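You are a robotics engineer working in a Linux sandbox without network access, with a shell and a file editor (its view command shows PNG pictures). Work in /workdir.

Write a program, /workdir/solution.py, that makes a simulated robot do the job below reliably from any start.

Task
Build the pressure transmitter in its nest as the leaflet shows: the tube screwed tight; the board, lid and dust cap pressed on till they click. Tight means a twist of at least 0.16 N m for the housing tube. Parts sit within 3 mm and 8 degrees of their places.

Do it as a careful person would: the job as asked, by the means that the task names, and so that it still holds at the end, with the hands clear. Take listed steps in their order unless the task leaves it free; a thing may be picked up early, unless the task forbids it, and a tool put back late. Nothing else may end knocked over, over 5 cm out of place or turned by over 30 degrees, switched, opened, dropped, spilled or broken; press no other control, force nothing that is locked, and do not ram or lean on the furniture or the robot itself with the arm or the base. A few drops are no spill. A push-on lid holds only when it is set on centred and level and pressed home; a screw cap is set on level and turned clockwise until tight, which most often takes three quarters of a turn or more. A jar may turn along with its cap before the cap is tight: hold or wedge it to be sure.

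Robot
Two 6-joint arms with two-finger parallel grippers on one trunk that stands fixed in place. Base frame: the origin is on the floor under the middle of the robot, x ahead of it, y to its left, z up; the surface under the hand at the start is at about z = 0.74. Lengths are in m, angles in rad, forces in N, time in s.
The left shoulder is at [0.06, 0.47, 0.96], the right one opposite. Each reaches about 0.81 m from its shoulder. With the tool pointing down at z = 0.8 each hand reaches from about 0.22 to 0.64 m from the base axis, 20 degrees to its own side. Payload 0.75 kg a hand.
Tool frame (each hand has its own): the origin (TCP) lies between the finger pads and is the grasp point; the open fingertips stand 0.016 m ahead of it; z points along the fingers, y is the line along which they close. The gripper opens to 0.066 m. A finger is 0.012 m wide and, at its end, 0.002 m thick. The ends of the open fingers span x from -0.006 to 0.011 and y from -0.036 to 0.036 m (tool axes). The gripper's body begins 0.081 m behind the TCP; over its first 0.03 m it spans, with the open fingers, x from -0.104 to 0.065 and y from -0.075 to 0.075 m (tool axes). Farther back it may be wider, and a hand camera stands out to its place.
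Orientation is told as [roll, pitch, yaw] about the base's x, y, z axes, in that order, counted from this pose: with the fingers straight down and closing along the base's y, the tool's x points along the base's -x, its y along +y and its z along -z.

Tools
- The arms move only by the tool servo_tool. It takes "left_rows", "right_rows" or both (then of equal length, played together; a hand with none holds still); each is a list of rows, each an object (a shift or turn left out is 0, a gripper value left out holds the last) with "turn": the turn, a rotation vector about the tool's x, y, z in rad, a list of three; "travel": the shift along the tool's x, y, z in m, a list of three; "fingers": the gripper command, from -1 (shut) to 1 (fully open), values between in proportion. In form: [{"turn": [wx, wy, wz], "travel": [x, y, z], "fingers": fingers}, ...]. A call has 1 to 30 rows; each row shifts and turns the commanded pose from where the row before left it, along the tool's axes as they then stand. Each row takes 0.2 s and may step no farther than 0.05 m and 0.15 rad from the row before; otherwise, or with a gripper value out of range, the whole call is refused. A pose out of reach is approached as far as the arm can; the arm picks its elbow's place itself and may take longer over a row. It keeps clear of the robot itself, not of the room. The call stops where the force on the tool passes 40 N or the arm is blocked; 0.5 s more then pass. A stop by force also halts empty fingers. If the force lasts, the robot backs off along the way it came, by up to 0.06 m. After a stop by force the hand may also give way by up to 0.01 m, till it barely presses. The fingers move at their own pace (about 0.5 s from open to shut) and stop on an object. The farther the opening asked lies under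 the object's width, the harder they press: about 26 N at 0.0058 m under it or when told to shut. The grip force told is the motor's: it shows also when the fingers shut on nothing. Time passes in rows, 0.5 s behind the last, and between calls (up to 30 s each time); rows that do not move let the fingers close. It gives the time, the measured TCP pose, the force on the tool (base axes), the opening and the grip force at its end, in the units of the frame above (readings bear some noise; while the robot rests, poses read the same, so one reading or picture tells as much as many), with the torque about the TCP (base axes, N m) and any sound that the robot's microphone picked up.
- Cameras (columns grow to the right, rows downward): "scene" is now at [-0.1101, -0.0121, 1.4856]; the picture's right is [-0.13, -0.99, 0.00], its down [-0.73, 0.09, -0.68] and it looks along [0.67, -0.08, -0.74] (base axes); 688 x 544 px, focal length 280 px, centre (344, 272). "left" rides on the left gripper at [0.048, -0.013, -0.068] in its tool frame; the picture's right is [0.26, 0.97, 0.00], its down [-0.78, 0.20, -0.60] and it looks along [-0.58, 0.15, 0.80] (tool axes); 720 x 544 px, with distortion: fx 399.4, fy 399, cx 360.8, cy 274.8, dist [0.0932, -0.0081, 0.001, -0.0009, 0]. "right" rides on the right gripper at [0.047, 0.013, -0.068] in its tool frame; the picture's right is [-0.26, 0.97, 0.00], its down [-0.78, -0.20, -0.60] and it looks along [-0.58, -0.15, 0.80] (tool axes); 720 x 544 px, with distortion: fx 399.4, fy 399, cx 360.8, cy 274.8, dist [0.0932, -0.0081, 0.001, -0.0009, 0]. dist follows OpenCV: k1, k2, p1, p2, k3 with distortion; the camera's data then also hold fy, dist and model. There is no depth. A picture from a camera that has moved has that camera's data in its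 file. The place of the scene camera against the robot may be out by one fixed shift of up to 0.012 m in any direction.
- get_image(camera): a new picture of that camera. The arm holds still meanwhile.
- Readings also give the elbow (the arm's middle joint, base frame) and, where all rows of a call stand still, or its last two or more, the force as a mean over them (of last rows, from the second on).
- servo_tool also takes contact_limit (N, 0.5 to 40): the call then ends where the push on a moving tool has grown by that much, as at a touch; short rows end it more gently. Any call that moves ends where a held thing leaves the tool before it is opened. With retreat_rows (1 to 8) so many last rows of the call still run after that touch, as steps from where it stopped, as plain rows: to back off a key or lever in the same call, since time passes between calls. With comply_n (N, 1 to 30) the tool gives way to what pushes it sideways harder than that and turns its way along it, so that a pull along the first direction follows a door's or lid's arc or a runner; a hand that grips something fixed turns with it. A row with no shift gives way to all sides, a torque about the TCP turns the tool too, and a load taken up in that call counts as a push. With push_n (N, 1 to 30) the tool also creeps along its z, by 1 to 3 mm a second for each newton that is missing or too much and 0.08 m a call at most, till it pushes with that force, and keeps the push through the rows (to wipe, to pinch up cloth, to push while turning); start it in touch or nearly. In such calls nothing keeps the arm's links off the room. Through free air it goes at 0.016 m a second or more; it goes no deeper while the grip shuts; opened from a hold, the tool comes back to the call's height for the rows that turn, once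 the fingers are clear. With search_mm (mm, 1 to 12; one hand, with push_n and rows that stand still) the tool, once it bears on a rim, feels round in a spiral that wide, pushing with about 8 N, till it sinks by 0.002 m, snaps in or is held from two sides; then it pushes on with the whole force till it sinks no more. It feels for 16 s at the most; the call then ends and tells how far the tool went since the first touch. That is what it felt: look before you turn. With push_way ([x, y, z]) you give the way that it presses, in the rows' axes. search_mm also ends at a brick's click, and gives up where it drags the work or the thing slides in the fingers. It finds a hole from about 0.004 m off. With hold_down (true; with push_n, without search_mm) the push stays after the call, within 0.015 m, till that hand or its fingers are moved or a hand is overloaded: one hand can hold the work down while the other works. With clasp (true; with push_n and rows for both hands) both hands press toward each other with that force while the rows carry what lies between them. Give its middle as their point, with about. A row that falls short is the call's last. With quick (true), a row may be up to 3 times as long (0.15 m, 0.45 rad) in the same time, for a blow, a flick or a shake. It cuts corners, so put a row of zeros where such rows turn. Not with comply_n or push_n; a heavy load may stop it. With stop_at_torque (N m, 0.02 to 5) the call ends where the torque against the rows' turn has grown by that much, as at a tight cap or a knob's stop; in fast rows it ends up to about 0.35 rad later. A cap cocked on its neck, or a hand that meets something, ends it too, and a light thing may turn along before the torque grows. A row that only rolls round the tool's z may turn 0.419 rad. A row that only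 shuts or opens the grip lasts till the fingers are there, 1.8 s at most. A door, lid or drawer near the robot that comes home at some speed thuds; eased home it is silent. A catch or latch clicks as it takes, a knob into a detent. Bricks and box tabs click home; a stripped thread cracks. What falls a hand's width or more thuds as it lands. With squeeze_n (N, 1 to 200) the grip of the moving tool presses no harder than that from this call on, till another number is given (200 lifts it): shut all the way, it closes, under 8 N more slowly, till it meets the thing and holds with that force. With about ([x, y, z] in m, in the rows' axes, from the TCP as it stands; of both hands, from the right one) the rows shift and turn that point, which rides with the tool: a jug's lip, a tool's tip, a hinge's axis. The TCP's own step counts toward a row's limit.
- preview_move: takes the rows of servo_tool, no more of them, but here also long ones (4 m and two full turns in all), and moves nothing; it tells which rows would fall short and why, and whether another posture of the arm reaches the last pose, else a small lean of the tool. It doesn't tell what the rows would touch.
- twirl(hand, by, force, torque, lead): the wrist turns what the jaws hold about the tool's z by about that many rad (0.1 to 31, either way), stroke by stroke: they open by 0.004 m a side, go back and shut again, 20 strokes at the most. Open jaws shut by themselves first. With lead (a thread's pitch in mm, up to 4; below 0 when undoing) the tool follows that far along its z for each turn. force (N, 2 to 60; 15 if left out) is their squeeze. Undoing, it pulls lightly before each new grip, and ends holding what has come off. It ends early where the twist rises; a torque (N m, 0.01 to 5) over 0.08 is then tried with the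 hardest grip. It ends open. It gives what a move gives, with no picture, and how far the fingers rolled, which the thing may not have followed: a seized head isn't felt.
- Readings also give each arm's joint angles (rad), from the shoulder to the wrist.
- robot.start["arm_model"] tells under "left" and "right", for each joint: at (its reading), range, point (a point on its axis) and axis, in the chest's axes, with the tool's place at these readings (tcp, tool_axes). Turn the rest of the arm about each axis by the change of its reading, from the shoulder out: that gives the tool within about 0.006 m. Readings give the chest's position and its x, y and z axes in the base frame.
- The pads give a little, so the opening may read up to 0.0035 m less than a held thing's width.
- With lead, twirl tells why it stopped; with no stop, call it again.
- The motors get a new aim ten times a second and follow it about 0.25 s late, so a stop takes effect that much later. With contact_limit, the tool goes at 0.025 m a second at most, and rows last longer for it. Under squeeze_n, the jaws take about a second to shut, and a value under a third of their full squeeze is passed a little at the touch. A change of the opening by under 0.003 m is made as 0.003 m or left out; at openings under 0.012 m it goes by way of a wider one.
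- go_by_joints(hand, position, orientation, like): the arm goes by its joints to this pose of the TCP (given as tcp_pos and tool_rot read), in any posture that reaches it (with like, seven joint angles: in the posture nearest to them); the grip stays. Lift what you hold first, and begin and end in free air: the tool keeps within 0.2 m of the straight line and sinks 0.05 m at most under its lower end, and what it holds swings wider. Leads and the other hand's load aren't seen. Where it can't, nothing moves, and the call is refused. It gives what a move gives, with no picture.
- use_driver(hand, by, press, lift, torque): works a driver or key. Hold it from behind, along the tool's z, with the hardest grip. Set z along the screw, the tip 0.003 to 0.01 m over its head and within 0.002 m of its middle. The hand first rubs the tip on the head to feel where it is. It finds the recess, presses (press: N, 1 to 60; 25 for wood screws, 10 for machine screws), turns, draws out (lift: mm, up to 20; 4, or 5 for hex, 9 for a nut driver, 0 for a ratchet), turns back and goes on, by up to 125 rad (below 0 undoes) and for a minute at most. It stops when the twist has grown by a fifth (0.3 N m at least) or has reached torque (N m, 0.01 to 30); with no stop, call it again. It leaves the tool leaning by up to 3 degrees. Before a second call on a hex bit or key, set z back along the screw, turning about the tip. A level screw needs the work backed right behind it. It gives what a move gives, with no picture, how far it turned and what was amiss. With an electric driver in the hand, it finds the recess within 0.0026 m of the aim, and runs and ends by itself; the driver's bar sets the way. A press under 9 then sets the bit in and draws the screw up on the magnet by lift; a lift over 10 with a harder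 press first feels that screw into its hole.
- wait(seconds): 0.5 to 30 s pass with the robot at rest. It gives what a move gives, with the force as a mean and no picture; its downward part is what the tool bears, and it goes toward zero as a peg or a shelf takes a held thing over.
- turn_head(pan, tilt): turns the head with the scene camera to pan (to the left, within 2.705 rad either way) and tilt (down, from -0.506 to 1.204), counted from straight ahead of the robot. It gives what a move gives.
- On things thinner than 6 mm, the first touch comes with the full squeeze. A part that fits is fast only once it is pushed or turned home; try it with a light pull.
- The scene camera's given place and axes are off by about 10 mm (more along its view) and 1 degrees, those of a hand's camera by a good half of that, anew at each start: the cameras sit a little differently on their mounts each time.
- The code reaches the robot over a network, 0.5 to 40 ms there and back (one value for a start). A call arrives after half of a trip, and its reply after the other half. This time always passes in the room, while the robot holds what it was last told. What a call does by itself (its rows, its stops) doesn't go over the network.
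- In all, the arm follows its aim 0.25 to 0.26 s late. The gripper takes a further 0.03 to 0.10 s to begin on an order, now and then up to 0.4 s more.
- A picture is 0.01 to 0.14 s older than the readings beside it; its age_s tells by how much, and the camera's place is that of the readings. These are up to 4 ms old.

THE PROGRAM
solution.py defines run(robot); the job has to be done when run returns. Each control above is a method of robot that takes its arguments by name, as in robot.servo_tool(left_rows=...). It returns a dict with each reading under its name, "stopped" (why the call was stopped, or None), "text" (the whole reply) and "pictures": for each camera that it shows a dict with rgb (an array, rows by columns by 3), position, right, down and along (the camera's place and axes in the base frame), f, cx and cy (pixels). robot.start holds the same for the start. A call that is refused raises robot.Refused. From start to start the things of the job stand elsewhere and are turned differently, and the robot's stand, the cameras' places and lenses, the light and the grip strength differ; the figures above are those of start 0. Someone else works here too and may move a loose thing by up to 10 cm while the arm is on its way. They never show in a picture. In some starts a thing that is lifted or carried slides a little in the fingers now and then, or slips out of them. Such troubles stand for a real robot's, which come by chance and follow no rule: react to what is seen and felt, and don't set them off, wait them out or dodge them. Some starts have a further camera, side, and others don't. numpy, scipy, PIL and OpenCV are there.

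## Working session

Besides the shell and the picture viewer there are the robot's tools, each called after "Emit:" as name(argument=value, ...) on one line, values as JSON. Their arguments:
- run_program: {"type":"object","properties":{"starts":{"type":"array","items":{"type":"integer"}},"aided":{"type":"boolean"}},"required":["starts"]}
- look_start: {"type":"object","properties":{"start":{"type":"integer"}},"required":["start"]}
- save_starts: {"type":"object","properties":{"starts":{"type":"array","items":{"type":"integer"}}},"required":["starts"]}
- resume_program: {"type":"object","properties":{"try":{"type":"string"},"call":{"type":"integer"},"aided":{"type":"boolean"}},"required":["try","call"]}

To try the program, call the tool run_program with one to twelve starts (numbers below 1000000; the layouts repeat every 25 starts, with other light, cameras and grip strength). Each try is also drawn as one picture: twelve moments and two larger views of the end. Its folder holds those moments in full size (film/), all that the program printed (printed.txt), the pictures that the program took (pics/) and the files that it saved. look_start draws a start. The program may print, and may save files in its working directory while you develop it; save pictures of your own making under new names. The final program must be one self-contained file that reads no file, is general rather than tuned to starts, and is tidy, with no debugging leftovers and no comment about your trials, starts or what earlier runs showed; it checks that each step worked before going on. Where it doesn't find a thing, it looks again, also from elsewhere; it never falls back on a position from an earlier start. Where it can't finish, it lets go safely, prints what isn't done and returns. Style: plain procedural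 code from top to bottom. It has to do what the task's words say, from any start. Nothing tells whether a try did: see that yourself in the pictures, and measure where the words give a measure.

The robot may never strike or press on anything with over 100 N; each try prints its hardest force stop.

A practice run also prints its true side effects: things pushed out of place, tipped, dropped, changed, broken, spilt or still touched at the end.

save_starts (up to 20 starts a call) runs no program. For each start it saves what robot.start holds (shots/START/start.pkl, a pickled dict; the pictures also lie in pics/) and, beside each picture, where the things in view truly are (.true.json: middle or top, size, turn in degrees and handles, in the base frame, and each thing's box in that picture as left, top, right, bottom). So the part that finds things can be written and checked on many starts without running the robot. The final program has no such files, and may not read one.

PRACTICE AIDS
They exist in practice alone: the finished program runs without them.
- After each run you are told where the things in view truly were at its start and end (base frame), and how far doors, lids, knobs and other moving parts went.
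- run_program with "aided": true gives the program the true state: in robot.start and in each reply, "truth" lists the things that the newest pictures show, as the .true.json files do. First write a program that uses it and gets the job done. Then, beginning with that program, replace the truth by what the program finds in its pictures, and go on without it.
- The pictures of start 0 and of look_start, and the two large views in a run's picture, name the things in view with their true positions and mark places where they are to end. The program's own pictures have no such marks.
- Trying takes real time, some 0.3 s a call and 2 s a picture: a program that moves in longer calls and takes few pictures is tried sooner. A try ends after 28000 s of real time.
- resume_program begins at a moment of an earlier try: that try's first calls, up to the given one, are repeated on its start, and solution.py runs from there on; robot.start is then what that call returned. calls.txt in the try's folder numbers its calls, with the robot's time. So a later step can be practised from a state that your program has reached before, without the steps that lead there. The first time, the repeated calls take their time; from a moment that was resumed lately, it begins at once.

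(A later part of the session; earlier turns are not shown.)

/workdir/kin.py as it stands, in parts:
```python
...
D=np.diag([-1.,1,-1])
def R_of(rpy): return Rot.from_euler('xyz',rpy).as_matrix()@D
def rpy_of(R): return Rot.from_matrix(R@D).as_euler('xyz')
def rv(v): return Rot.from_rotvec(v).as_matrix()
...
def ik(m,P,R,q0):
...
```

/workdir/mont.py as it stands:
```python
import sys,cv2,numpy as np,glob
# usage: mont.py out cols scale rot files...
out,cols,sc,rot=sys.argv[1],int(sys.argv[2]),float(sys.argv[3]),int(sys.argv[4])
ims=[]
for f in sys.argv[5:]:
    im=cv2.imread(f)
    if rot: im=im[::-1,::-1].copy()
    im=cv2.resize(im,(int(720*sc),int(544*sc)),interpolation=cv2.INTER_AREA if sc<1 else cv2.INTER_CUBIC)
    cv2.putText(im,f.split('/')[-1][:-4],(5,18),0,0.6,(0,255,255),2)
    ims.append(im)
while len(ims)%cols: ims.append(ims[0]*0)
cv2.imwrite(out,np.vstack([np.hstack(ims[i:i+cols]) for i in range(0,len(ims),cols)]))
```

```bash
cd /workdir; python3 -c "
import pickle
for s in range(25):
  d=pickle.load(open(f'shots/{s}/start.pkl','rb'))
  print(s,[(k,p['f'],p['cx'],p['cy'],p.get('dist',[0])[0]) for k,p in d['pictures'].items()])
" | awk '{$1="";print}' | sort | uniq -c
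cat > dev.py <<'E'
import numpy as np, cv2, pickle, json
from kin import *
np.set_printoptions(precision=4,suppress=True,linewidth=200)
SH={'left':np.array([.06,.47,.96]),'right':np.array([.06,-.47,.96])}
class Dev:
    def __init__(s,robot):
        s.robot=robot;s.r=robot.start;s.m=robot.start['arm_model'];s.cmd={};s.log=[];s.n=0
    def q(s,h): return np.array(s.r[h+'_joint angles'])
    def pose(s,h): return np.array(s.r[h+'_tcp_pos']),R_of(s.r[h+'_tool_rot'])
    def rec(s,kind,r):
        s.r=r;s.log.append((kind,{k:v for k,v in r.items() if k not in('pictures','text')},dict(s.cmd)));return r
    def go(s,h,P,R):
        q,e=ik(s.m[h],P,R,[0.7,0.3,0,1.3,0,1.3,0])
        if e>1e-3: print('unreach',P,e);return None
        try: r=s.robot.go_by_joints(hand=h,position=list(map(float,P)),orientation=rpy_of(R).tolist(),like=q.tolist())
        except s.robot.Refused as e: print('refused',e);return None
        s.cmd[h]=(np.array(P),R);return s.rec('go',r)
    def line(s,h,P,R,step=0.02,fingers=None,**kw):
        P0,R0=s.cmd[h];w=Rot.from_matrix(R0.T@R).as_rotvec()
        n=int(max(1,np.ceil(np.linalg.norm(P-P0)/step),np.ceil(np.linalg.norm(w)/0.12)))
        rows=[]
        for i in range(n):
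            Ri=R0@rv(w*i/n);rows.append({'travel':(Ri.T@(P-P0)/n).tolist(),'turn':(w/n).tolist()})
            if fingers is not None: rows[-1]['fingers']=fingers
        s.cmd[h]=(np.array(P),R)
        for i in range(0,n,30): r=s.rec('line',s.robot.servo_tool(**{h+'_rows':rows[i:i+30]},**kw))
        return r
    def pic(s,c,tag=''):
        r=s.robot.get_image(camera=c);p=dict(r['pictures'][c]);p['tag']=tag;p['truth']=r.get('truth');p['cam']=c
        s.log.append(('pic',p,{k:v for k,v in s.r.items() if k not in('pictures','text')},dict(s.cmd)))
        cv2.imwrite(f'p{s.n:03d}_{c}_{tag}.png',p['rgb'][...,::-1]);s.n+=1
        return p
    def save(s): pickle.dump((s.m,s.log),open('log.pkl','wb'))
def tool(az,tilt,roll=0):
    return rv([0,0,az])@rv([0,-tilt,0])@D@rv([0,0,roll])
def azim(h,P): return np.arctan2(P[1]-SH[h][1],P[0]-SH[h][0])
def view(h,T,dist,tilt,daz=0,roll=0):
    R=tool(azim(h,T)+daz,tilt,roll)
    al=np.array([-.577,.153 if h=='left' else -.153,.802])
    return np.array(T)-R@al*dist,R
E
cat > solution.py <<'E'
import sys; sys.path.insert(0,'/workdir')
from dev import *
def run(robot):
    d=Dev(robot)
    T={t['name']:np.array(t['centre']) for t in robot.start['truth']}
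    T['nest']=np.array([0.433,-0.011,0.77])
    park={'left':np.array([0.30,0.38,1.05]),'right':np.array([0.30,-0.38,1.05])}
    for h in park: d.go(h,park[h],tool(0,0))
    for h,names in (('left',['nest','pressure port','sealing gasket','circuit board','measuring cell']),('right',['nest','board carrier','dust cap','connector lid','housing tube'])):
        for n in names:
            for tilt,daz,roll in ((-0.3,0,0),(0.0,0,0),(0.3,0.7,0),(0.3,-0.7,0),(0.55,0,0),(0.5,0,3.14)):
                for dist in (0.045,0.06,0.08,0.1,0.13):
                    P,R=view(h,T[n],dist,tilt,daz,roll)
                    if P[2]<0.825: continue
                    if ik(d.m[h],P,R,[0.7,0.3,0,1.3,0,1.3,0])[1]<1e-3: break
                else: continue
                if d.go(h,P+[0,0,0.04],R) is None: continue
                d.line(h,P+[0,0,0.005],R)
                d.pic(h,n.split()[-1])
                d.line(h,P+[0,0,0.06],R)
        d.go(h,park[h],tool(0,0))
    d.save()
E
```

```text
      1  [('scene', 258.4, 344.0, 272.0, 0), ('right', 399.4, 360.8, 274.8, np.float64(0.0932)), ('left', 399.4, 360.8, 274.8, np.float64(0.0932))]
      1  [('scene', 265.6, 344.0, 272.0, 0), ('right', 399.4, 360.8, 274.8, np.float64(0.0932)), ('left', 399.4, 360.8, 274.8, np.float64(0.0932))]
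      1  [('scene', 269.9, 344.0, 272.0, 0), ('right', 399.4, 360.8, 274.8, np.float64(0.0932)), ('left', 399.4, 360.8, 274.8, np.float64(0.0932))]
      1  [('scene', 272.5, 344.0, 272.0, 0), ('right', 399.4, 360.8, 274.8, np.float64(0.0932)), ('left', 399.4, 360.8, 274.8, np.float64(0.0932))]
      1  [('scene', 273.4, 344.0, 272.0, 0), ('right', 399.4, 360.8, 274.8, np.float64(0.0932)), ('left', 399.4, 360.8, 274.8, np.float64(0.0932))]
      1  [('scene', 280.1, 344.0, 272.0, 0), ('right', 399.4, 360.8, 274.8, np.float64(0.0932)), ('left', 399.4, 360.8, 274.8, np.float64(0.0932))]
      1  [('scene', 282.0, 344.0, 272.0, 0), ('right', 399.4, 360.8, 274.8, np.float64(0.0932)), ('left', 399.4, 360.8, 274.8, np.float64(0.0932))]
      1  [('scene', 285.5, 344.0, 272.0, 0), ('right', 399.4, 360.8, 274.8, np.float64(0.0932)), ('left', 399.4, 360.8, 274.8, np.float64(0.0932))]
      1  [('scene', 287.3, 344.0, 272.0, 0), ('right', 399.4, 360.8, 274.8, np.float64(0.0932)), ('left', 399.4, 360.8, 274.8, np.float64(0.0932))]
      1  [('scene', 290.9, 344.0, 272.0, 0), ('right', 399.4, 360.8, 274.8, np.float64(0.0932)), ('left', 399.4, 360.8, 274.8, np.float64(0.0932))]
      1  [('scene', 292.0, 344.0, 272.0, 0), ('right', 399.4, 360.8, 274.8, np.float64(0.0932)), ('left', 399.4, 360.8, 274.8, np.float64(0.0932))]
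      1  [('scene', 297.2, 344.0, 272.0, 0), ('right', 399.4, 360.8, 274.8, np.float64(0.0932)), ('left', 399.4, 360.8, 274.8, np.float64(0.0932))]
      1  [('scene', 308.0, 344.0, 272.0, 0), ('right', 399.4, 360.8, 274.8, np.float64(0.0932)), ('left', 399.4, 360.8, 274.8, np.float64(0.0932))]
      1  [('scene', 312.1, 344.0, 272.0, 0), ('right', 399.4, 360.8, 274.8, np.float64(0.0932)), ('left', 399.4, 360.8, 274.8, np.float64(0.0932))]
      1  [('scene', 316.7, 344.0, 272.0, 0), ('right', 399.4, 360.8, 274.8, np.float64(0.0932)), ('left', 399.4, 360.8, 274.8, np.float64(0.0932))]
      1  [('scene', 317.9, 344.0, 272.0, 0), ('right', 399.4, 360.8, 274.8, np.float64(0.0932)), ('left', 399.4, 360.8, 274.8, np.float64(0.0932))]
      1  [('scene', 321.5, 344.0, 272.0, 0), ('right', 399.4, 360.8, 274.8, np.float64(0.0932)), ('left', 399.4, 360.8, 274.8, np.float64(0.0932))]
      1  [('scene', 322.9, 344.0, 272.0, 0), ('right', 399.4, 360.8, 274.8, np.float64(0.0932)), ('left', 399.4, 360.8, 274.8, np.float64(0.0932))]
      1  [('scene', 324.8, 344.0, 272.0, 0), ('right', 399.4, 360.8, 274.8, np.float64(0.0932)), ('left', 399.4, 360.8, 274.8, np.float64(0.0932))]
      1  [('scene', 329.7, 344.0, 272.0, 0), ('right', 399.4, 360.8, 274.8, np.float64(0.0932)), ('left', 399.4, 360.8, 274.8, np.float64(0.0932))]
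      1  [('scene', 331.6, 344.0, 272.0, 0), ('right', 399.4, 360.8, 274.8, np.float64(0.0932)), ('left', 399.4, 360.8, 274.8, np.float64(0.0932))]
      1  [('scene', 341.4, 344.0, 272.0, 0), ('right', 399.4, 360.8, 274.8, np.float64(0.0932)), ('left', 399.4, 360.8, 274.8, np.float64(0.0932))]
      1  [('scene', 350.4, 344.0, 272.0, 0), ('right', 399.4, 360.8, 274.8, np.float64(0.0932)), ('left', 399.4, 360.8, 274.8, np.float64(0.0932))]
      1  [('scene', 357.3, 344.0, 272.0, 0), ('right', 399.4, 360.8, 274.8, np.float64(0.0932)), ('left', 399.4, 360.8, 274.8, np.float64(0.0932))]
      1  [('scene', 357.6, 344.0, 272.0, 0), ('right', 399.4, 360.8, 274.8, np.float64(0.0932)), ('left', 399.4, 360.8, 274.8, np.float64(0.0932))]
```

Emit:
run_program(starts=[1], aided=true)

```text
start 1: the program ran to its end; ended at 136 s after 140 calls; force stops 0; side effects: none; picture: runs/007_start1/film.png
truly, at the start (base frame, m): pressure port middle [0.543, 0.083, 0.766], turned -62.0 degrees; sealing gasket middle [0.438, 0.134, 0.772], turned -91.0 degrees; measuring cell middle [0.451, 0.256, 0.747], turned -76.0 degrees; board carrier middle [0.513, -0.044, 0.752], turned 55.0 degrees; circuit board middle [0.438, 0.099, 0.781], turned -91.0 degrees; housing tube middle [0.414, -0.259, 0.761], turned -66.0 degrees; connector lid middle [0.445, -0.16, 0.754], turned 113.0 degrees; dust cap middle [0.515, -0.115, 0.748], turned 138.0 degrees; parts holder middle [0.438, 0.144, 0.757], turned -91.0 degrees
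truly, at the end (base frame, m): pressure port middle [0.543, 0.083, 0.766], turned -62.0 degrees; sealing gasket middle [0.438, 0.134, 0.772], turned -91.0 degrees; measuring cell middle [0.451, 0.256, 0.747], turned -76.0 degrees; board carrier middle [0.513, -0.044, 0.752], turned 55.0 degrees; circuit board middle [0.438, 0.099, 0.781], turned -91.0 degrees; housing tube middle [0.414, -0.259, 0.761], turned -66.0 degrees; connector lid middle [0.445, -0.16, 0.754], turned 113.0 degrees; dust cap middle [0.515, -0.115, 0.748], turned 138.0 degrees; parts holder middle [0.438, 0.144, 0.757], turned -91.0 degrees
unreach [ 0.4706 -0.1244  0.9098] 0.007127190526096375
```

```bash
cd /workdir; ls runs/007_start1/p*.png | xargs -n1 basename | tr '\n' ' '; python3 mont.py v/a.png 3 0.85 1 $(ls runs/007_start1/p0*left*.png | head -9)
```

```text
p000_left_nest.png p001_left_nest.png p002_left_nest.png p003_left_port.png p004_left_port.png p005_left_port.png p006_left_gasket.png p007_left_gasket.png p008_left_gasket.png p009_left_gasket.png p010_left_board.png p011_left_board.png p012_left_board.png p013_left_board.png p014_left_board.png p015_left_cell.png p016_left_cell.png p017_right_nest.png p018_right_nest.png p019_right_nest.png p020_right_carrier.png p021_right_carrier.png p022_right_carrier.png p023_right_cap.png p024_right_cap.png p025_right_cap.png p026_right_lid.png p027_right_lid.png p028_right_lid.png p029_right_lid.png p030_right_tube.png p031_right_tube.png p032_right_tube.png p033_right_tube.png 
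```

View /workdir/v/a.png

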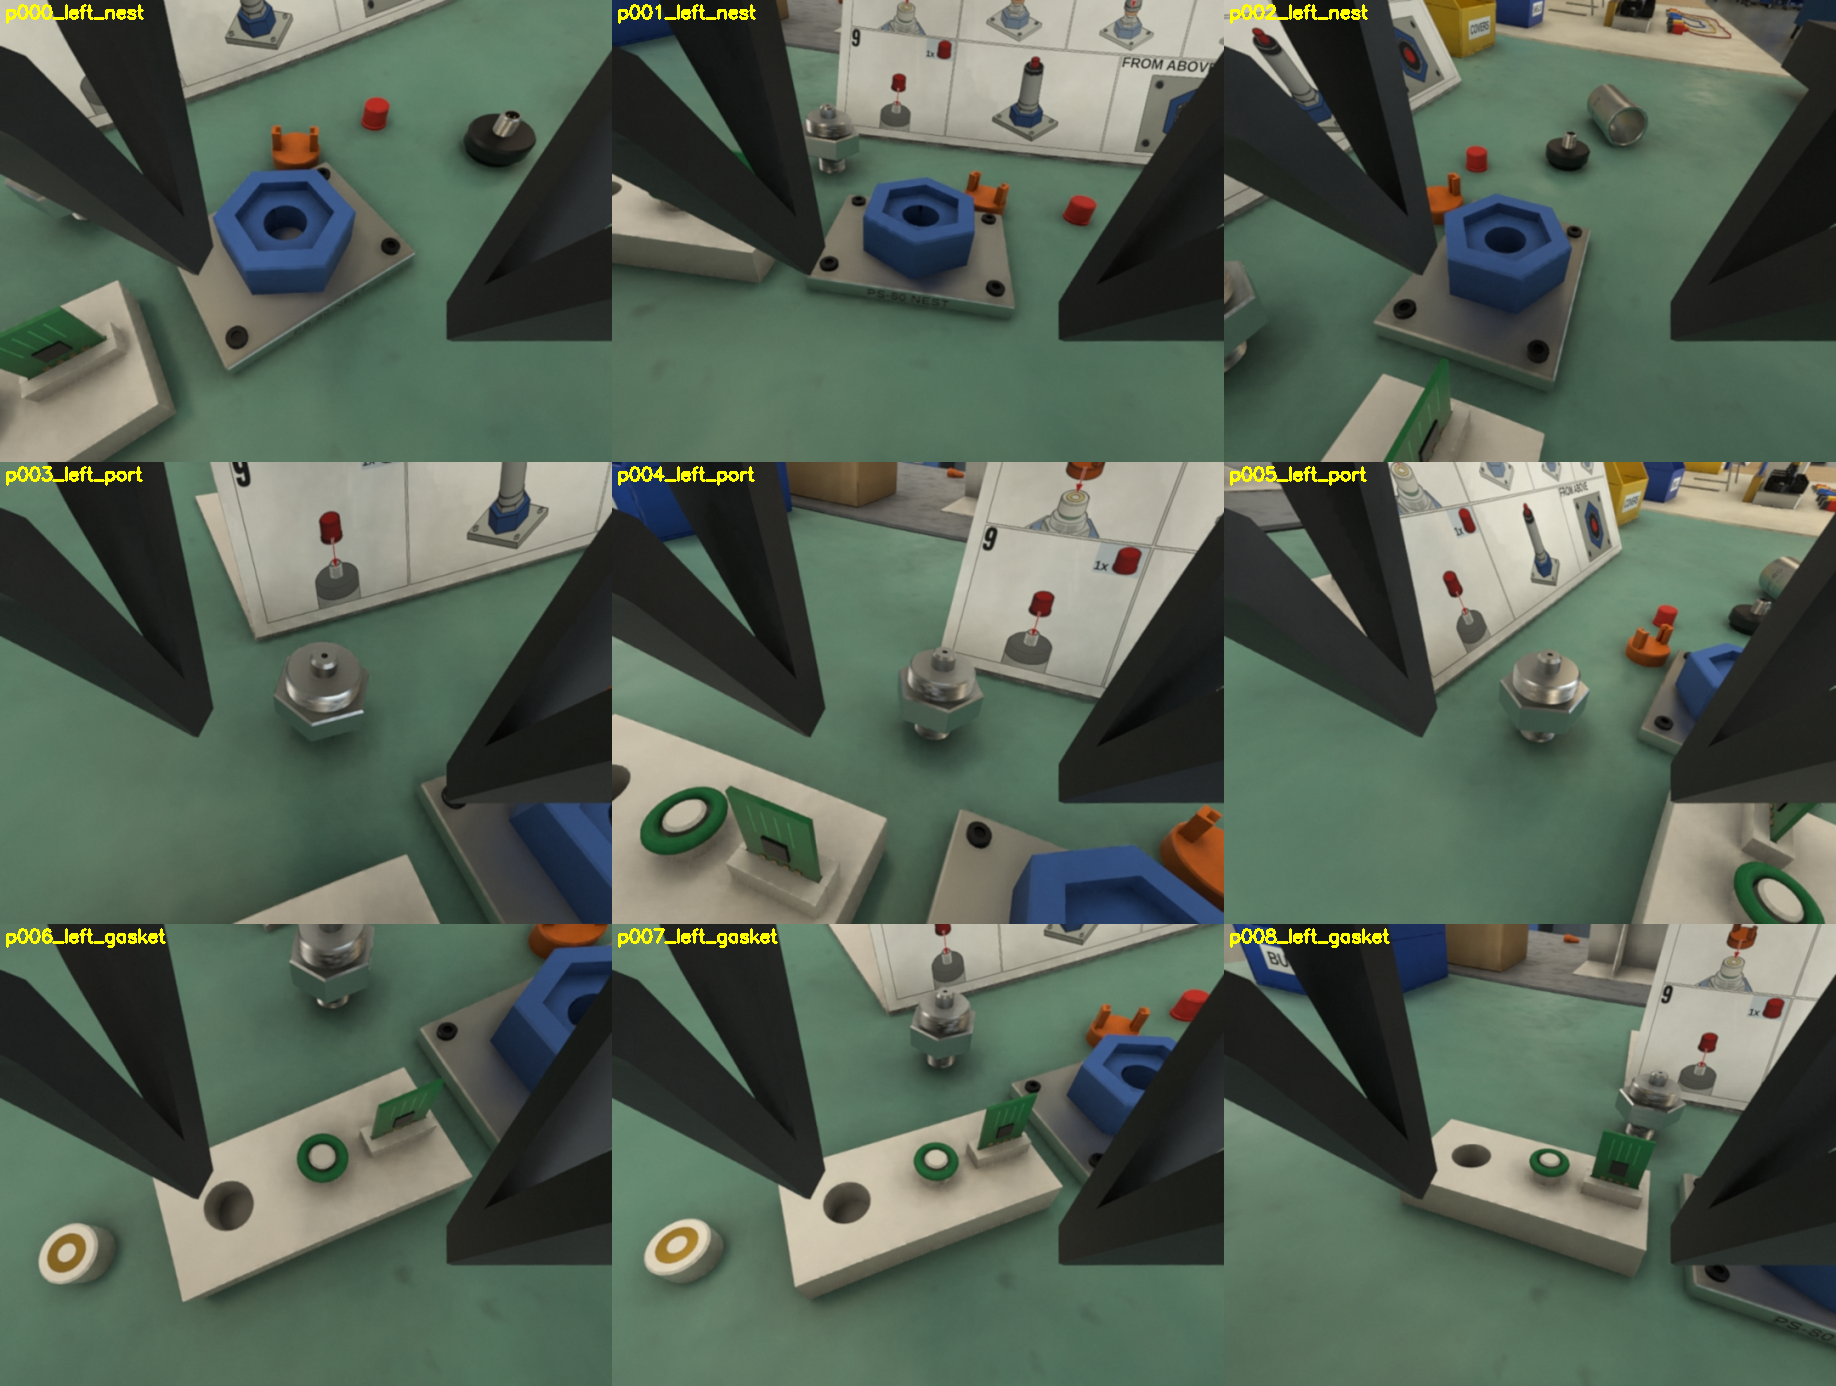

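```bash
cd /workdir; cat > crop.py <<'E'
import sys,cv2,numpy as np,glob
# crop.py out cols size scale files[:x:y]...   (pictures shown turned by 180 degrees)
out,cols,w,s=sys.argv[1],int(sys.argv[2]),int(sys.argv[3]),float(sys.argv[4])
ims=[]
for a in sys.argv[5:]:
    a=a.split(':');f=glob.glob(a[0])[0];x,y=(int(a[1]),int(a[2])) if len(a)>1 else (372,270)
    im=cv2.copyMakeBorder(cv2.imread(f)[::-1,::-1],300,300,300,300,cv2.BORDER_CONSTANT)
    im=cv2.resize(im[300+y-w//2:300+y+w//2,300+x-w//2:300+x+w//2],None,fx=s,fy=s,interpolation=cv2.INTER_CUBIC)
    cv2.putText(im,f.split('/')[-1][:-4],(5,18),0,0.6,(0,255,255),2);ims.append(im)
while len(ims)%cols: ims.append(ims[0]*0)
cv2.imwrite(out,np.vstack([np.hstack(ims[i:i+cols]) for i in range(0,len(ims),cols)]))
E
R=runs/007_start1; python3 crop.py v/a.png 4 140 3.2 $R/p004* $R/p009* $R/p013* $R/p014* $R/p016* $R/p020* $R/p021* $R/p022* $R/p024* $R/p027* $R/p029* $R/p026*;  python3 crop.py v/b.png 3 260 2.2 $R/p030* $R/p031* $R/p032* $R/p033* $R/p017* $R/p019*
```

```text
(no output)
```

View /workdir/v/a.png

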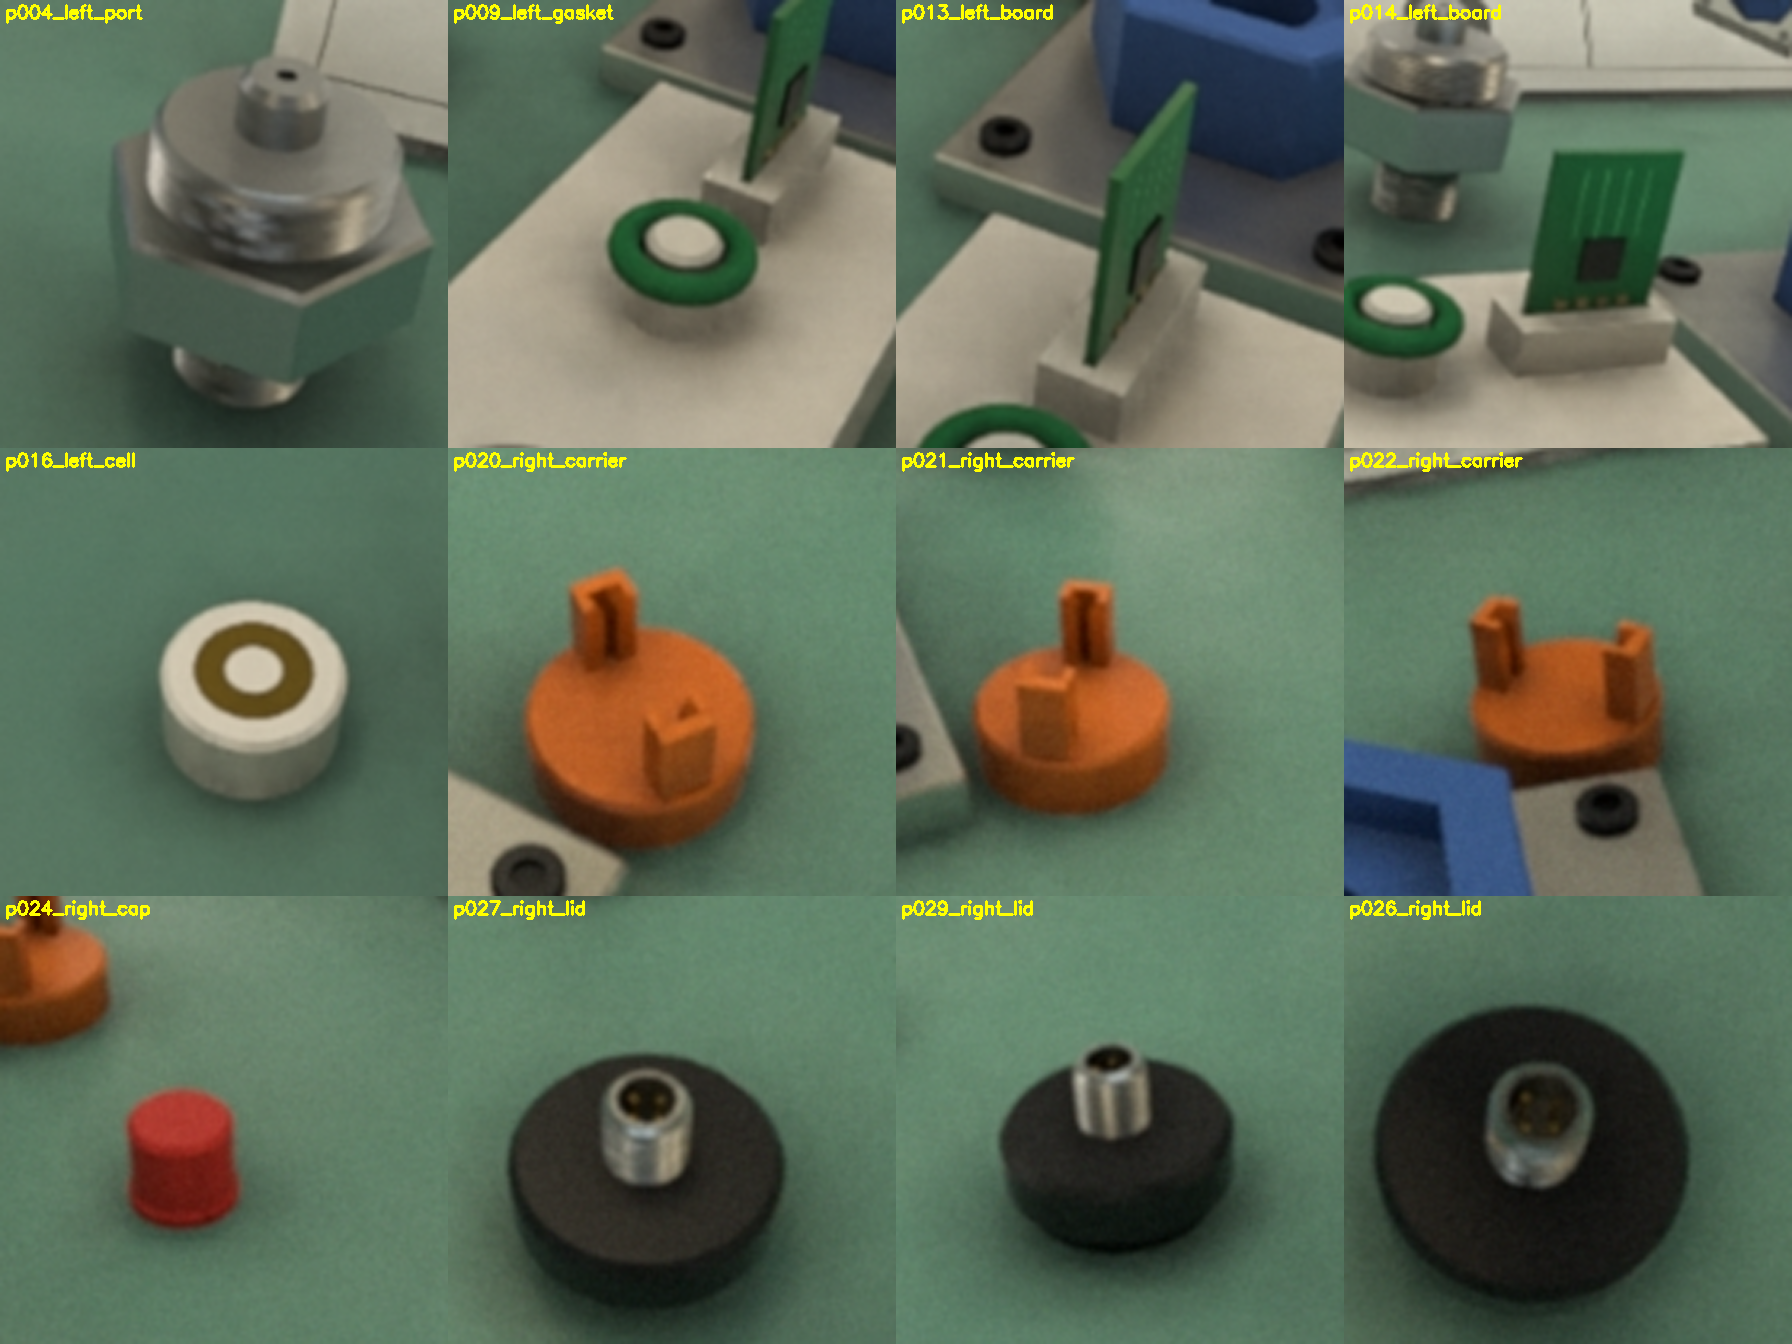

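View /workdir/v/b.png

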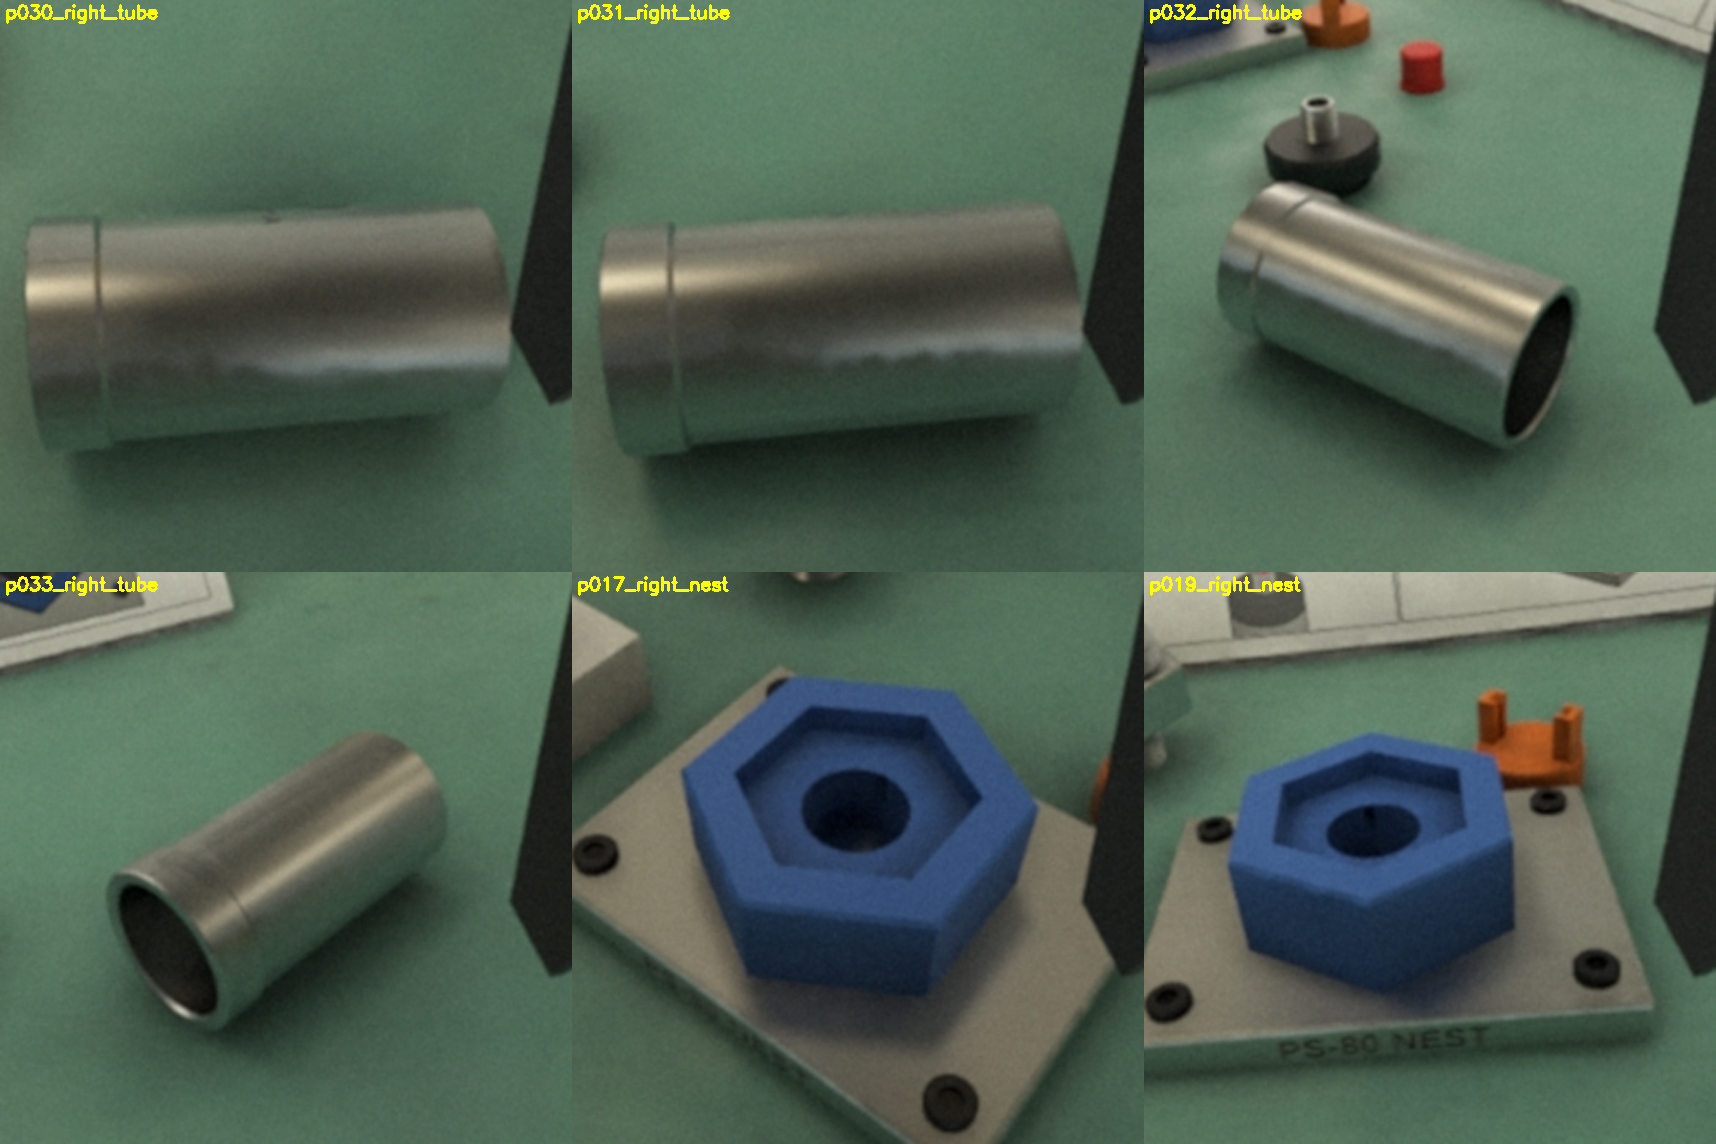

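```bash
cd /workdir; cat > vis.py <<'E'
import numpy as np, cv2
from scipy.spatial import ConvexHull
from scipy.spatial.transform import Rotation as Rot
def rv(v): return Rot.from_rotvec(v).as_matrix()
def frame(R=np.eye(3),p=(0,0,0)):
    T=np.eye(4);T[:3,:3]=R;T[:3,3]=p;return T
def inv(T): return frame(T[:3,:3].T,-T[:3,:3].T@T[:3,3])
def apply(T,p): return np.asarray(p)@T[:3,:3].T+T[:3,3]
def nudge(x): return frame(rv(x[3:6]),x[:3])
def lathe(profile,n=40,at=(0,0),ph=0):
    a=np.arange(n)*2*np.pi/n+ph
    return np.vstack([np.c_[at[0]+r*np.cos(a),at[1]+r*np.sin(a),np.full(n,z)] for r,z in profile])
def cyl(d,z0,z1,at=(0,0),n=40): return lathe([(d/2,z0),(d/2,z1)],n,at)
def hexa(af,z0,z1): return lathe([(af/3**.5,z0),(af/3**.5,z1)],6,ph=np.pi/6)
def box(sx,sy,z0,z1,at=(0,0)): return np.array([[at[0]+i*sx/2,at[1]+j*sy/2,z] for i in(-1,1) for j in(-1,1) for z in(z0,z1)])
def verts(solids): return np.vstack(solids)/1000
def model(solids,skip=()):
    V=verts(solids);E=[];N=[];planes=[];base=0;own=[]
    for k,s in enumerate(solids):
        h=ConvexHull(s/1000);eq=h.equations
        planes.append(eq[np.unique(eq.round(6),axis=0,return_index=True)[1]])
        for i,(tri,nb) in enumerate(zip(h.simplices,h.neighbors)):
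            for c,j in enumerate(nb):
                if j>i and eq[i,:3]@eq[j,:3]<0.9999 and k not in skip:
                    E.append(np.delete(tri,c)+base);N.append([eq[i],eq[j]]);own.append(k)
        base+=len(s)
    N=np.array(N).reshape(-1,2,4)
    return dict(V=V,E=np.array(E,int).reshape(-1,2),N=N,crease=(N[:,0,:3]*N[:,1,:3]).sum(1)<0.55,planes=planes,own=np.array(own))
def hidden(m,eye,pts,grow=0.0,slack=2e-4):
    out=np.zeros(len(pts),bool);L=np.linalg.norm(pts-eye,axis=1)
    for pl in m['planes']:
        a=pl[:,:3]@eye+pl[:,3]-grow+2e-5;b=(pts-eye)@pl[:,:3].T
        t=-a/np.where(np.abs(b)<1e-12,1e-12,b)
        t0=np.where(b<0,t,-1e9).max(1);t1=np.where(b>=0,t,1e9).min(1)
        out|=(t0<t1)&(t0<1-slack/L)&(t1>0)
    return out
def project(K,p):
    z=np.maximum(p[...,2],1e-3);x=np.clip(p[...,0]/z,-2,2);y=np.clip(p[...,1]/z,-2,2)
    k1,k2,p1,p2,_=K.get('dist',np.zeros(5));r=x*x+y*y;s=1+k1*r+k2*r*r
    return np.stack([K['cx']+K['f']*(x*s+2*p1*x*y+p2*(r+2*x*x)),K['cy']+K.get('fy',K['f'])*(y*s+p1*(r+2*y*y)+2*p2*x*y)],-1)
def ray(K,uv):
    A=np.array([[K['f'],0,K['cx']],[0,K.get('fy',K['f']),K['cy']],[0,0,1]])
    x=cv2.undistortPoints(np.array(uv,float).reshape(-1,1,2),A,np.array(K.get('dist',np.zeros(5)),float))[:,0]
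    return np.c_[x,np.ones(len(x))]
def cam_of(p): return frame(np.c_[p['right'],p['down'],p['along']],p['position'])
def ortho(T):
    u,_,v=np.linalg.svd(T[:3,:3]);return frame(u@v,T[:3,3])
def outline(K,m,T,others=(),gap=4.0):
    """T: body in camera. Returns edge ids and fractions of visible samples."""
    eye=inv(T)[:3,3];f=m['N'][...,:3]@eye+m['N'][...,3]>0
    e=np.flatnonzero((f[:,0]!=f[:,1])|(m['crease']&f.any(1)))
    c=apply(T,m['V']);uv=project(K,c);E=m['E'][e]
    ln=np.linalg.norm(uv[E[:,0]]-uv[E[:,1]],axis=1)*(c[E,2].min(1)>0.01)
    cum=np.cumsum(ln);s=np.arange(gap/2,cum[-1] if len(cum) else 0,gap);i=np.searchsorted(cum,s)
    e=e[i];fr=1-(cum[i]-s)/ln[i]
    P=m['V'][m['E'][e,0]]*(1-fr[:,None])+m['V'][m['E'][e,1]]*fr[:,None]
    u=project(K,apply(T,P));h,w=K['rgb'].shape[:2]
    ok=(u[:,0]>4)&(u[:,0]<w-5)&(u[:,1]>4)&(u[:,1]<h-5)
    e,fr,P=e[ok],fr[ok],P[ok]
    ok=~hidden(m,eye,P)
    for mo,To,grow in others:
        if ok.any(): ok[ok]=~hidden(mo,inv(To)[:3,3],apply(inv(To)@T,P[ok]),grow)
    return e[ok],fr[ok]
def points(m,e,fr,V=None):
    V=m['V'] if V is None else V
    a,b=V[m['E'][e,0]],V[m['E'][e,1]];return a+(b-a)*fr[:,None],(b-a)/np.linalg.norm(b-a,axis=1)[:,None]
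def normals(K,T,P,d):
    u=project(K,apply(T,P));t=project(K,apply(T,P+1e-4*d))-u;t/=np.linalg.norm(t,axis=1)[:,None]+1e-12
    return u,np.c_[-t[:,1],t[:,0]]
def prep(K):
    if 'img' not in K: K['img']=cv2.GaussianBlur(K['rgb'].astype(np.float32),(0,0),0.7)
    return K['img']
def profiles(K,u,n,L):
    s=np.arange(-L-1,L+1.01,0.5);t=np.c_[n[:,1],-n[:,0]];acc=0
    for o in(-1.3,0,1.3):
        g=(u[:,None]+n[:,None]*s[None,:,None]+o*t[:,None]).astype(np.float32)
        acc=acc+cv2.remap(prep(K),g[...,0],g[...,1],cv2.INTER_CUBIC,borderMode=cv2.BORDER_REPLICATE)/3
    return s[1:-1],np.linalg.norm(acc[:,2:]-acc[:,:-2],axis=2)
def snap(K,u,n,L,floor=4.0):
    s,g=profiles(K,u,n,L)
    pk=(g[:,1:-1]>=g[:,:-2])&(g[:,1:-1]>g[:,2:])
    sc=np.where(pk,np.sqrt(g[:,1:-1])*np.exp(-0.5*(s[1:-1]/(0.8*L))**2),0)
    j=sc.argmax(1)+1;i=np.arange(len(u));a,b,c=g[i,j-1],g[i,j],g[i,j+1]
    off=s[j]+0.25*(a-c)/np.minimum(a-2*b+c,-1e-6)
    w=np.clip((b-floor)/8,0,1)*(sc.max(1)>0)
    return np.where(w>0,off,0),w
def shift_search(K,u,n,L,step=2):
    if 'gx' not in K:
        im=cv2.GaussianBlur(prep(K),(0,0),1.0);K['gx']=cv2.Sobel(im,-1,1,0)/8;K['gy']=cv2.Sobel(im,-1,0,1)/8
    s=np.arange(-L,L+1,step);d=np.stack(np.meshgrid(s,s),-1).reshape(-1,2)
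    h,w=K['rgb'].shape[:2];x=np.clip(np.rint(u[:,0])[None]+d[:,:1],0,w-1).astype(int);y=np.clip(np.rint(u[:,1])[None]+d[:,1:],0,h-1).astype(int)
    gx,gy=K['gx'][y,x],K['gy'][y,x]
    gn=np.linalg.norm(gx*n[None,:,:1]+gy*n[None,:,1:],axis=2);gt=np.linalg.norm(gx*n[None,:,1:]-gy*n[None,:,:1],axis=2)
    sc=(np.maximum(gn-1.5*gt,0)/(gn+6)).mean(1);k=sc.argmax();return d[k],sc[k]
def draw(im,u,col=(0,255,255),s=1):
    for p in u: cv2.circle(im,(int(round((p[0]*s+(s-1)/2)*16)),int(round((p[1]*s+(s-1)/2)*16))),12,col,-1,cv2.LINE_AA,4)
E
cat > shapes.py <<'E'
from vis import *
DIM=dict(pl_x=100,pl_y=80,pl_z=8,n_af=58,n_z=34,n_in=42,n_bore=22.5,n_fl=28,s_x=41,s_y=31,s_d=8.5,s_z=10.5,
 p_sd=20,p_z1=20,p_z2=34,p_af=41,p_td=36,p_z3=44,p_gd=11.5,p_z4=52,
 c_d=26,c_z=14,c_r1=17,c_r2=8.5,
 k_d=33,k_z=11,k_x0=9.5,k_x1=15,k_w=7.5,k_h=25,
 l_d=40,l_z0=7,l_z1=16,l_pd=35,l_cd=12,l_h=29,
 d_d=16.5,d_h=16,d_rd=18,d_rz=2.5,
 t_d=40,t_cd=42,t_cz=12,t_h=80,t_in=36,
 h_x=130,h_y=60,h_z=20,h_hx=-38,h_hd=23,h_pd=17,h_gd=11,h_gz=35,h_bx=32,h_by=10,h_bz=28,
 g_d=22,g_t=5,b_w=24,b_t=1.8,b_h=38)
def shapes(D):
    g=type('g',(),D);S={}
    S['nest']=[box(g.pl_x,g.pl_y,0,g.pl_z),hexa(g.n_af,g.pl_z,g.n_z),hexa(g.n_in,g.n_z,g.n_z+.03)]+[cyl(g.s_d,g.pl_z,g.s_z,(i*g.s_x,j*g.s_y),20) for i in(-1,1) for j in(-1,1)]
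    S['port']=[cyl(g.p_sd,0,g.p_z1),hexa(g.p_af,g.p_z1,g.p_z2),lathe([(g.p_td/2,g.p_z2),(g.p_td/2,g.p_z3-1),(g.p_td/2-1,g.p_z3)]),lathe([(g.p_gd/2,g.p_z3),(g.p_gd/2,g.p_z4-1.5),(g.p_gd/2-1.5,g.p_z4)],24)]
    S['cell']=[lathe([(g.c_d/2,0),(g.c_d/2,g.c_z-.6),(g.c_d/2-.6,g.c_z)]),cyl(g.c_r1,g.c_z,g.c_z+.03),cyl(g.c_r2,g.c_z+.03,g.c_z+.06,n=24)]
    S['carrier']=[cyl(g.k_d,0,g.k_z)]+[box(g.k_x1-g.k_x0,g.k_w,g.k_z,g.k_h,(i*(g.k_x0+g.k_x1)/2,0)) for i in(-1,1)]
    S['lid']=[cyl(g.l_pd,0,g.l_z0),lathe([(g.l_d/2,g.l_z0),(g.l_d/2,g.l_z1-.7),(g.l_d/2-.7,g.l_z1)]),lathe([(g.l_cd/2,g.l_z1),(g.l_cd/2,g.l_h-1),(g.l_cd/2-1,g.l_h)],24)]
    S['cap']=[cyl(g.d_rd,0,g.d_rz),lathe([(g.d_d/2,g.d_rz),(g.d_d/2,g.d_h-1),(g.d_d/2-1,g.d_h)])]
    S['tube']=[cyl(g.t_cd,0,g.t_cz),cyl(g.t_d,g.t_cz,g.t_h),cyl(g.t_in,g.t_h,g.t_h+.03),cyl(g.t_in,-.03,0)]
    S['holder']=[box(g.h_x,g.h_y,0,g.h_z),cyl(g.h_hd,g.h_z,g.h_z+.03,(g.h_hx,0)),cyl(g.h_pd,g.h_z,30,(10,0)),cyl(g.h_gd,30,g.h_gz,(10,0),24),box(g.h_bx,g.h_by,g.h_z,g.h_bz,(45,0))]
    a=np.arange(-3,4)*np.pi/6
    S['gasket']=[lathe([(g.g_d/2-g.g_t/2*(1-np.cos(t)),g.g_t/2*(1+np.sin(t))) for t in a])]
    S['board']=[box(g.b_w,g.b_t,0,g.b_h)]
    return S
NAME={'pressure port':'port','sealing gasket':'gasket','measuring cell':'cell','board carrier':'carrier','circuit board':'board','housing tube':'tube','connector lid':'lid','dust cap':'cap','parts holder':'holder'}
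E
cat > ov.py <<'E'
import pickle,sys,json
from shapes import *
m,log=pickle.load(open('runs/007_start1/log.pkl','rb'))
pics=[l for l in log if l[0]=='pic']
M={k:model(v) for k,v in shapes(DIM).items()}
W={}
for t in json.load(open('shots/1/pics/000_scene.true.json'))['things']+[t for l in pics for t in l[1]['truth']]:
    if t['name'] in NAME:
        n=NAME[t['name']];R=rv([0,0,np.radians(t['yaw'])])
        if n=='tube': R=R@rv([0,np.radians(90.8),0])
        W[n]=frame(R,np.array(t['centre'])-R@[0,0,t['size'][2]/2])
W['nest']=frame(rv([0,0,-np.pi/2]),[.433,-.011,.74])
if __name__=='__main__':
  ims=[]
  for i in map(int,sys.argv[1:]):
    K=pics[i][1];C=ortho(cam_of(K));im=K['rgb'][...,::-1].copy()
    for n in W:
        T=inv(C)@W[n];e,fr=outline(K,M[n],T)
        draw(im,project(K,apply(T,points(M[n],e,fr)[0])))
    ims.append(im[::-1,::-1])
  cv2.imwrite('v/a.png',np.vstack([np.hstack(ims[:2]),np.hstack(ims[2:])]))
E
python3 ov.py 1 7 19 32
```

```text
(no output)
```

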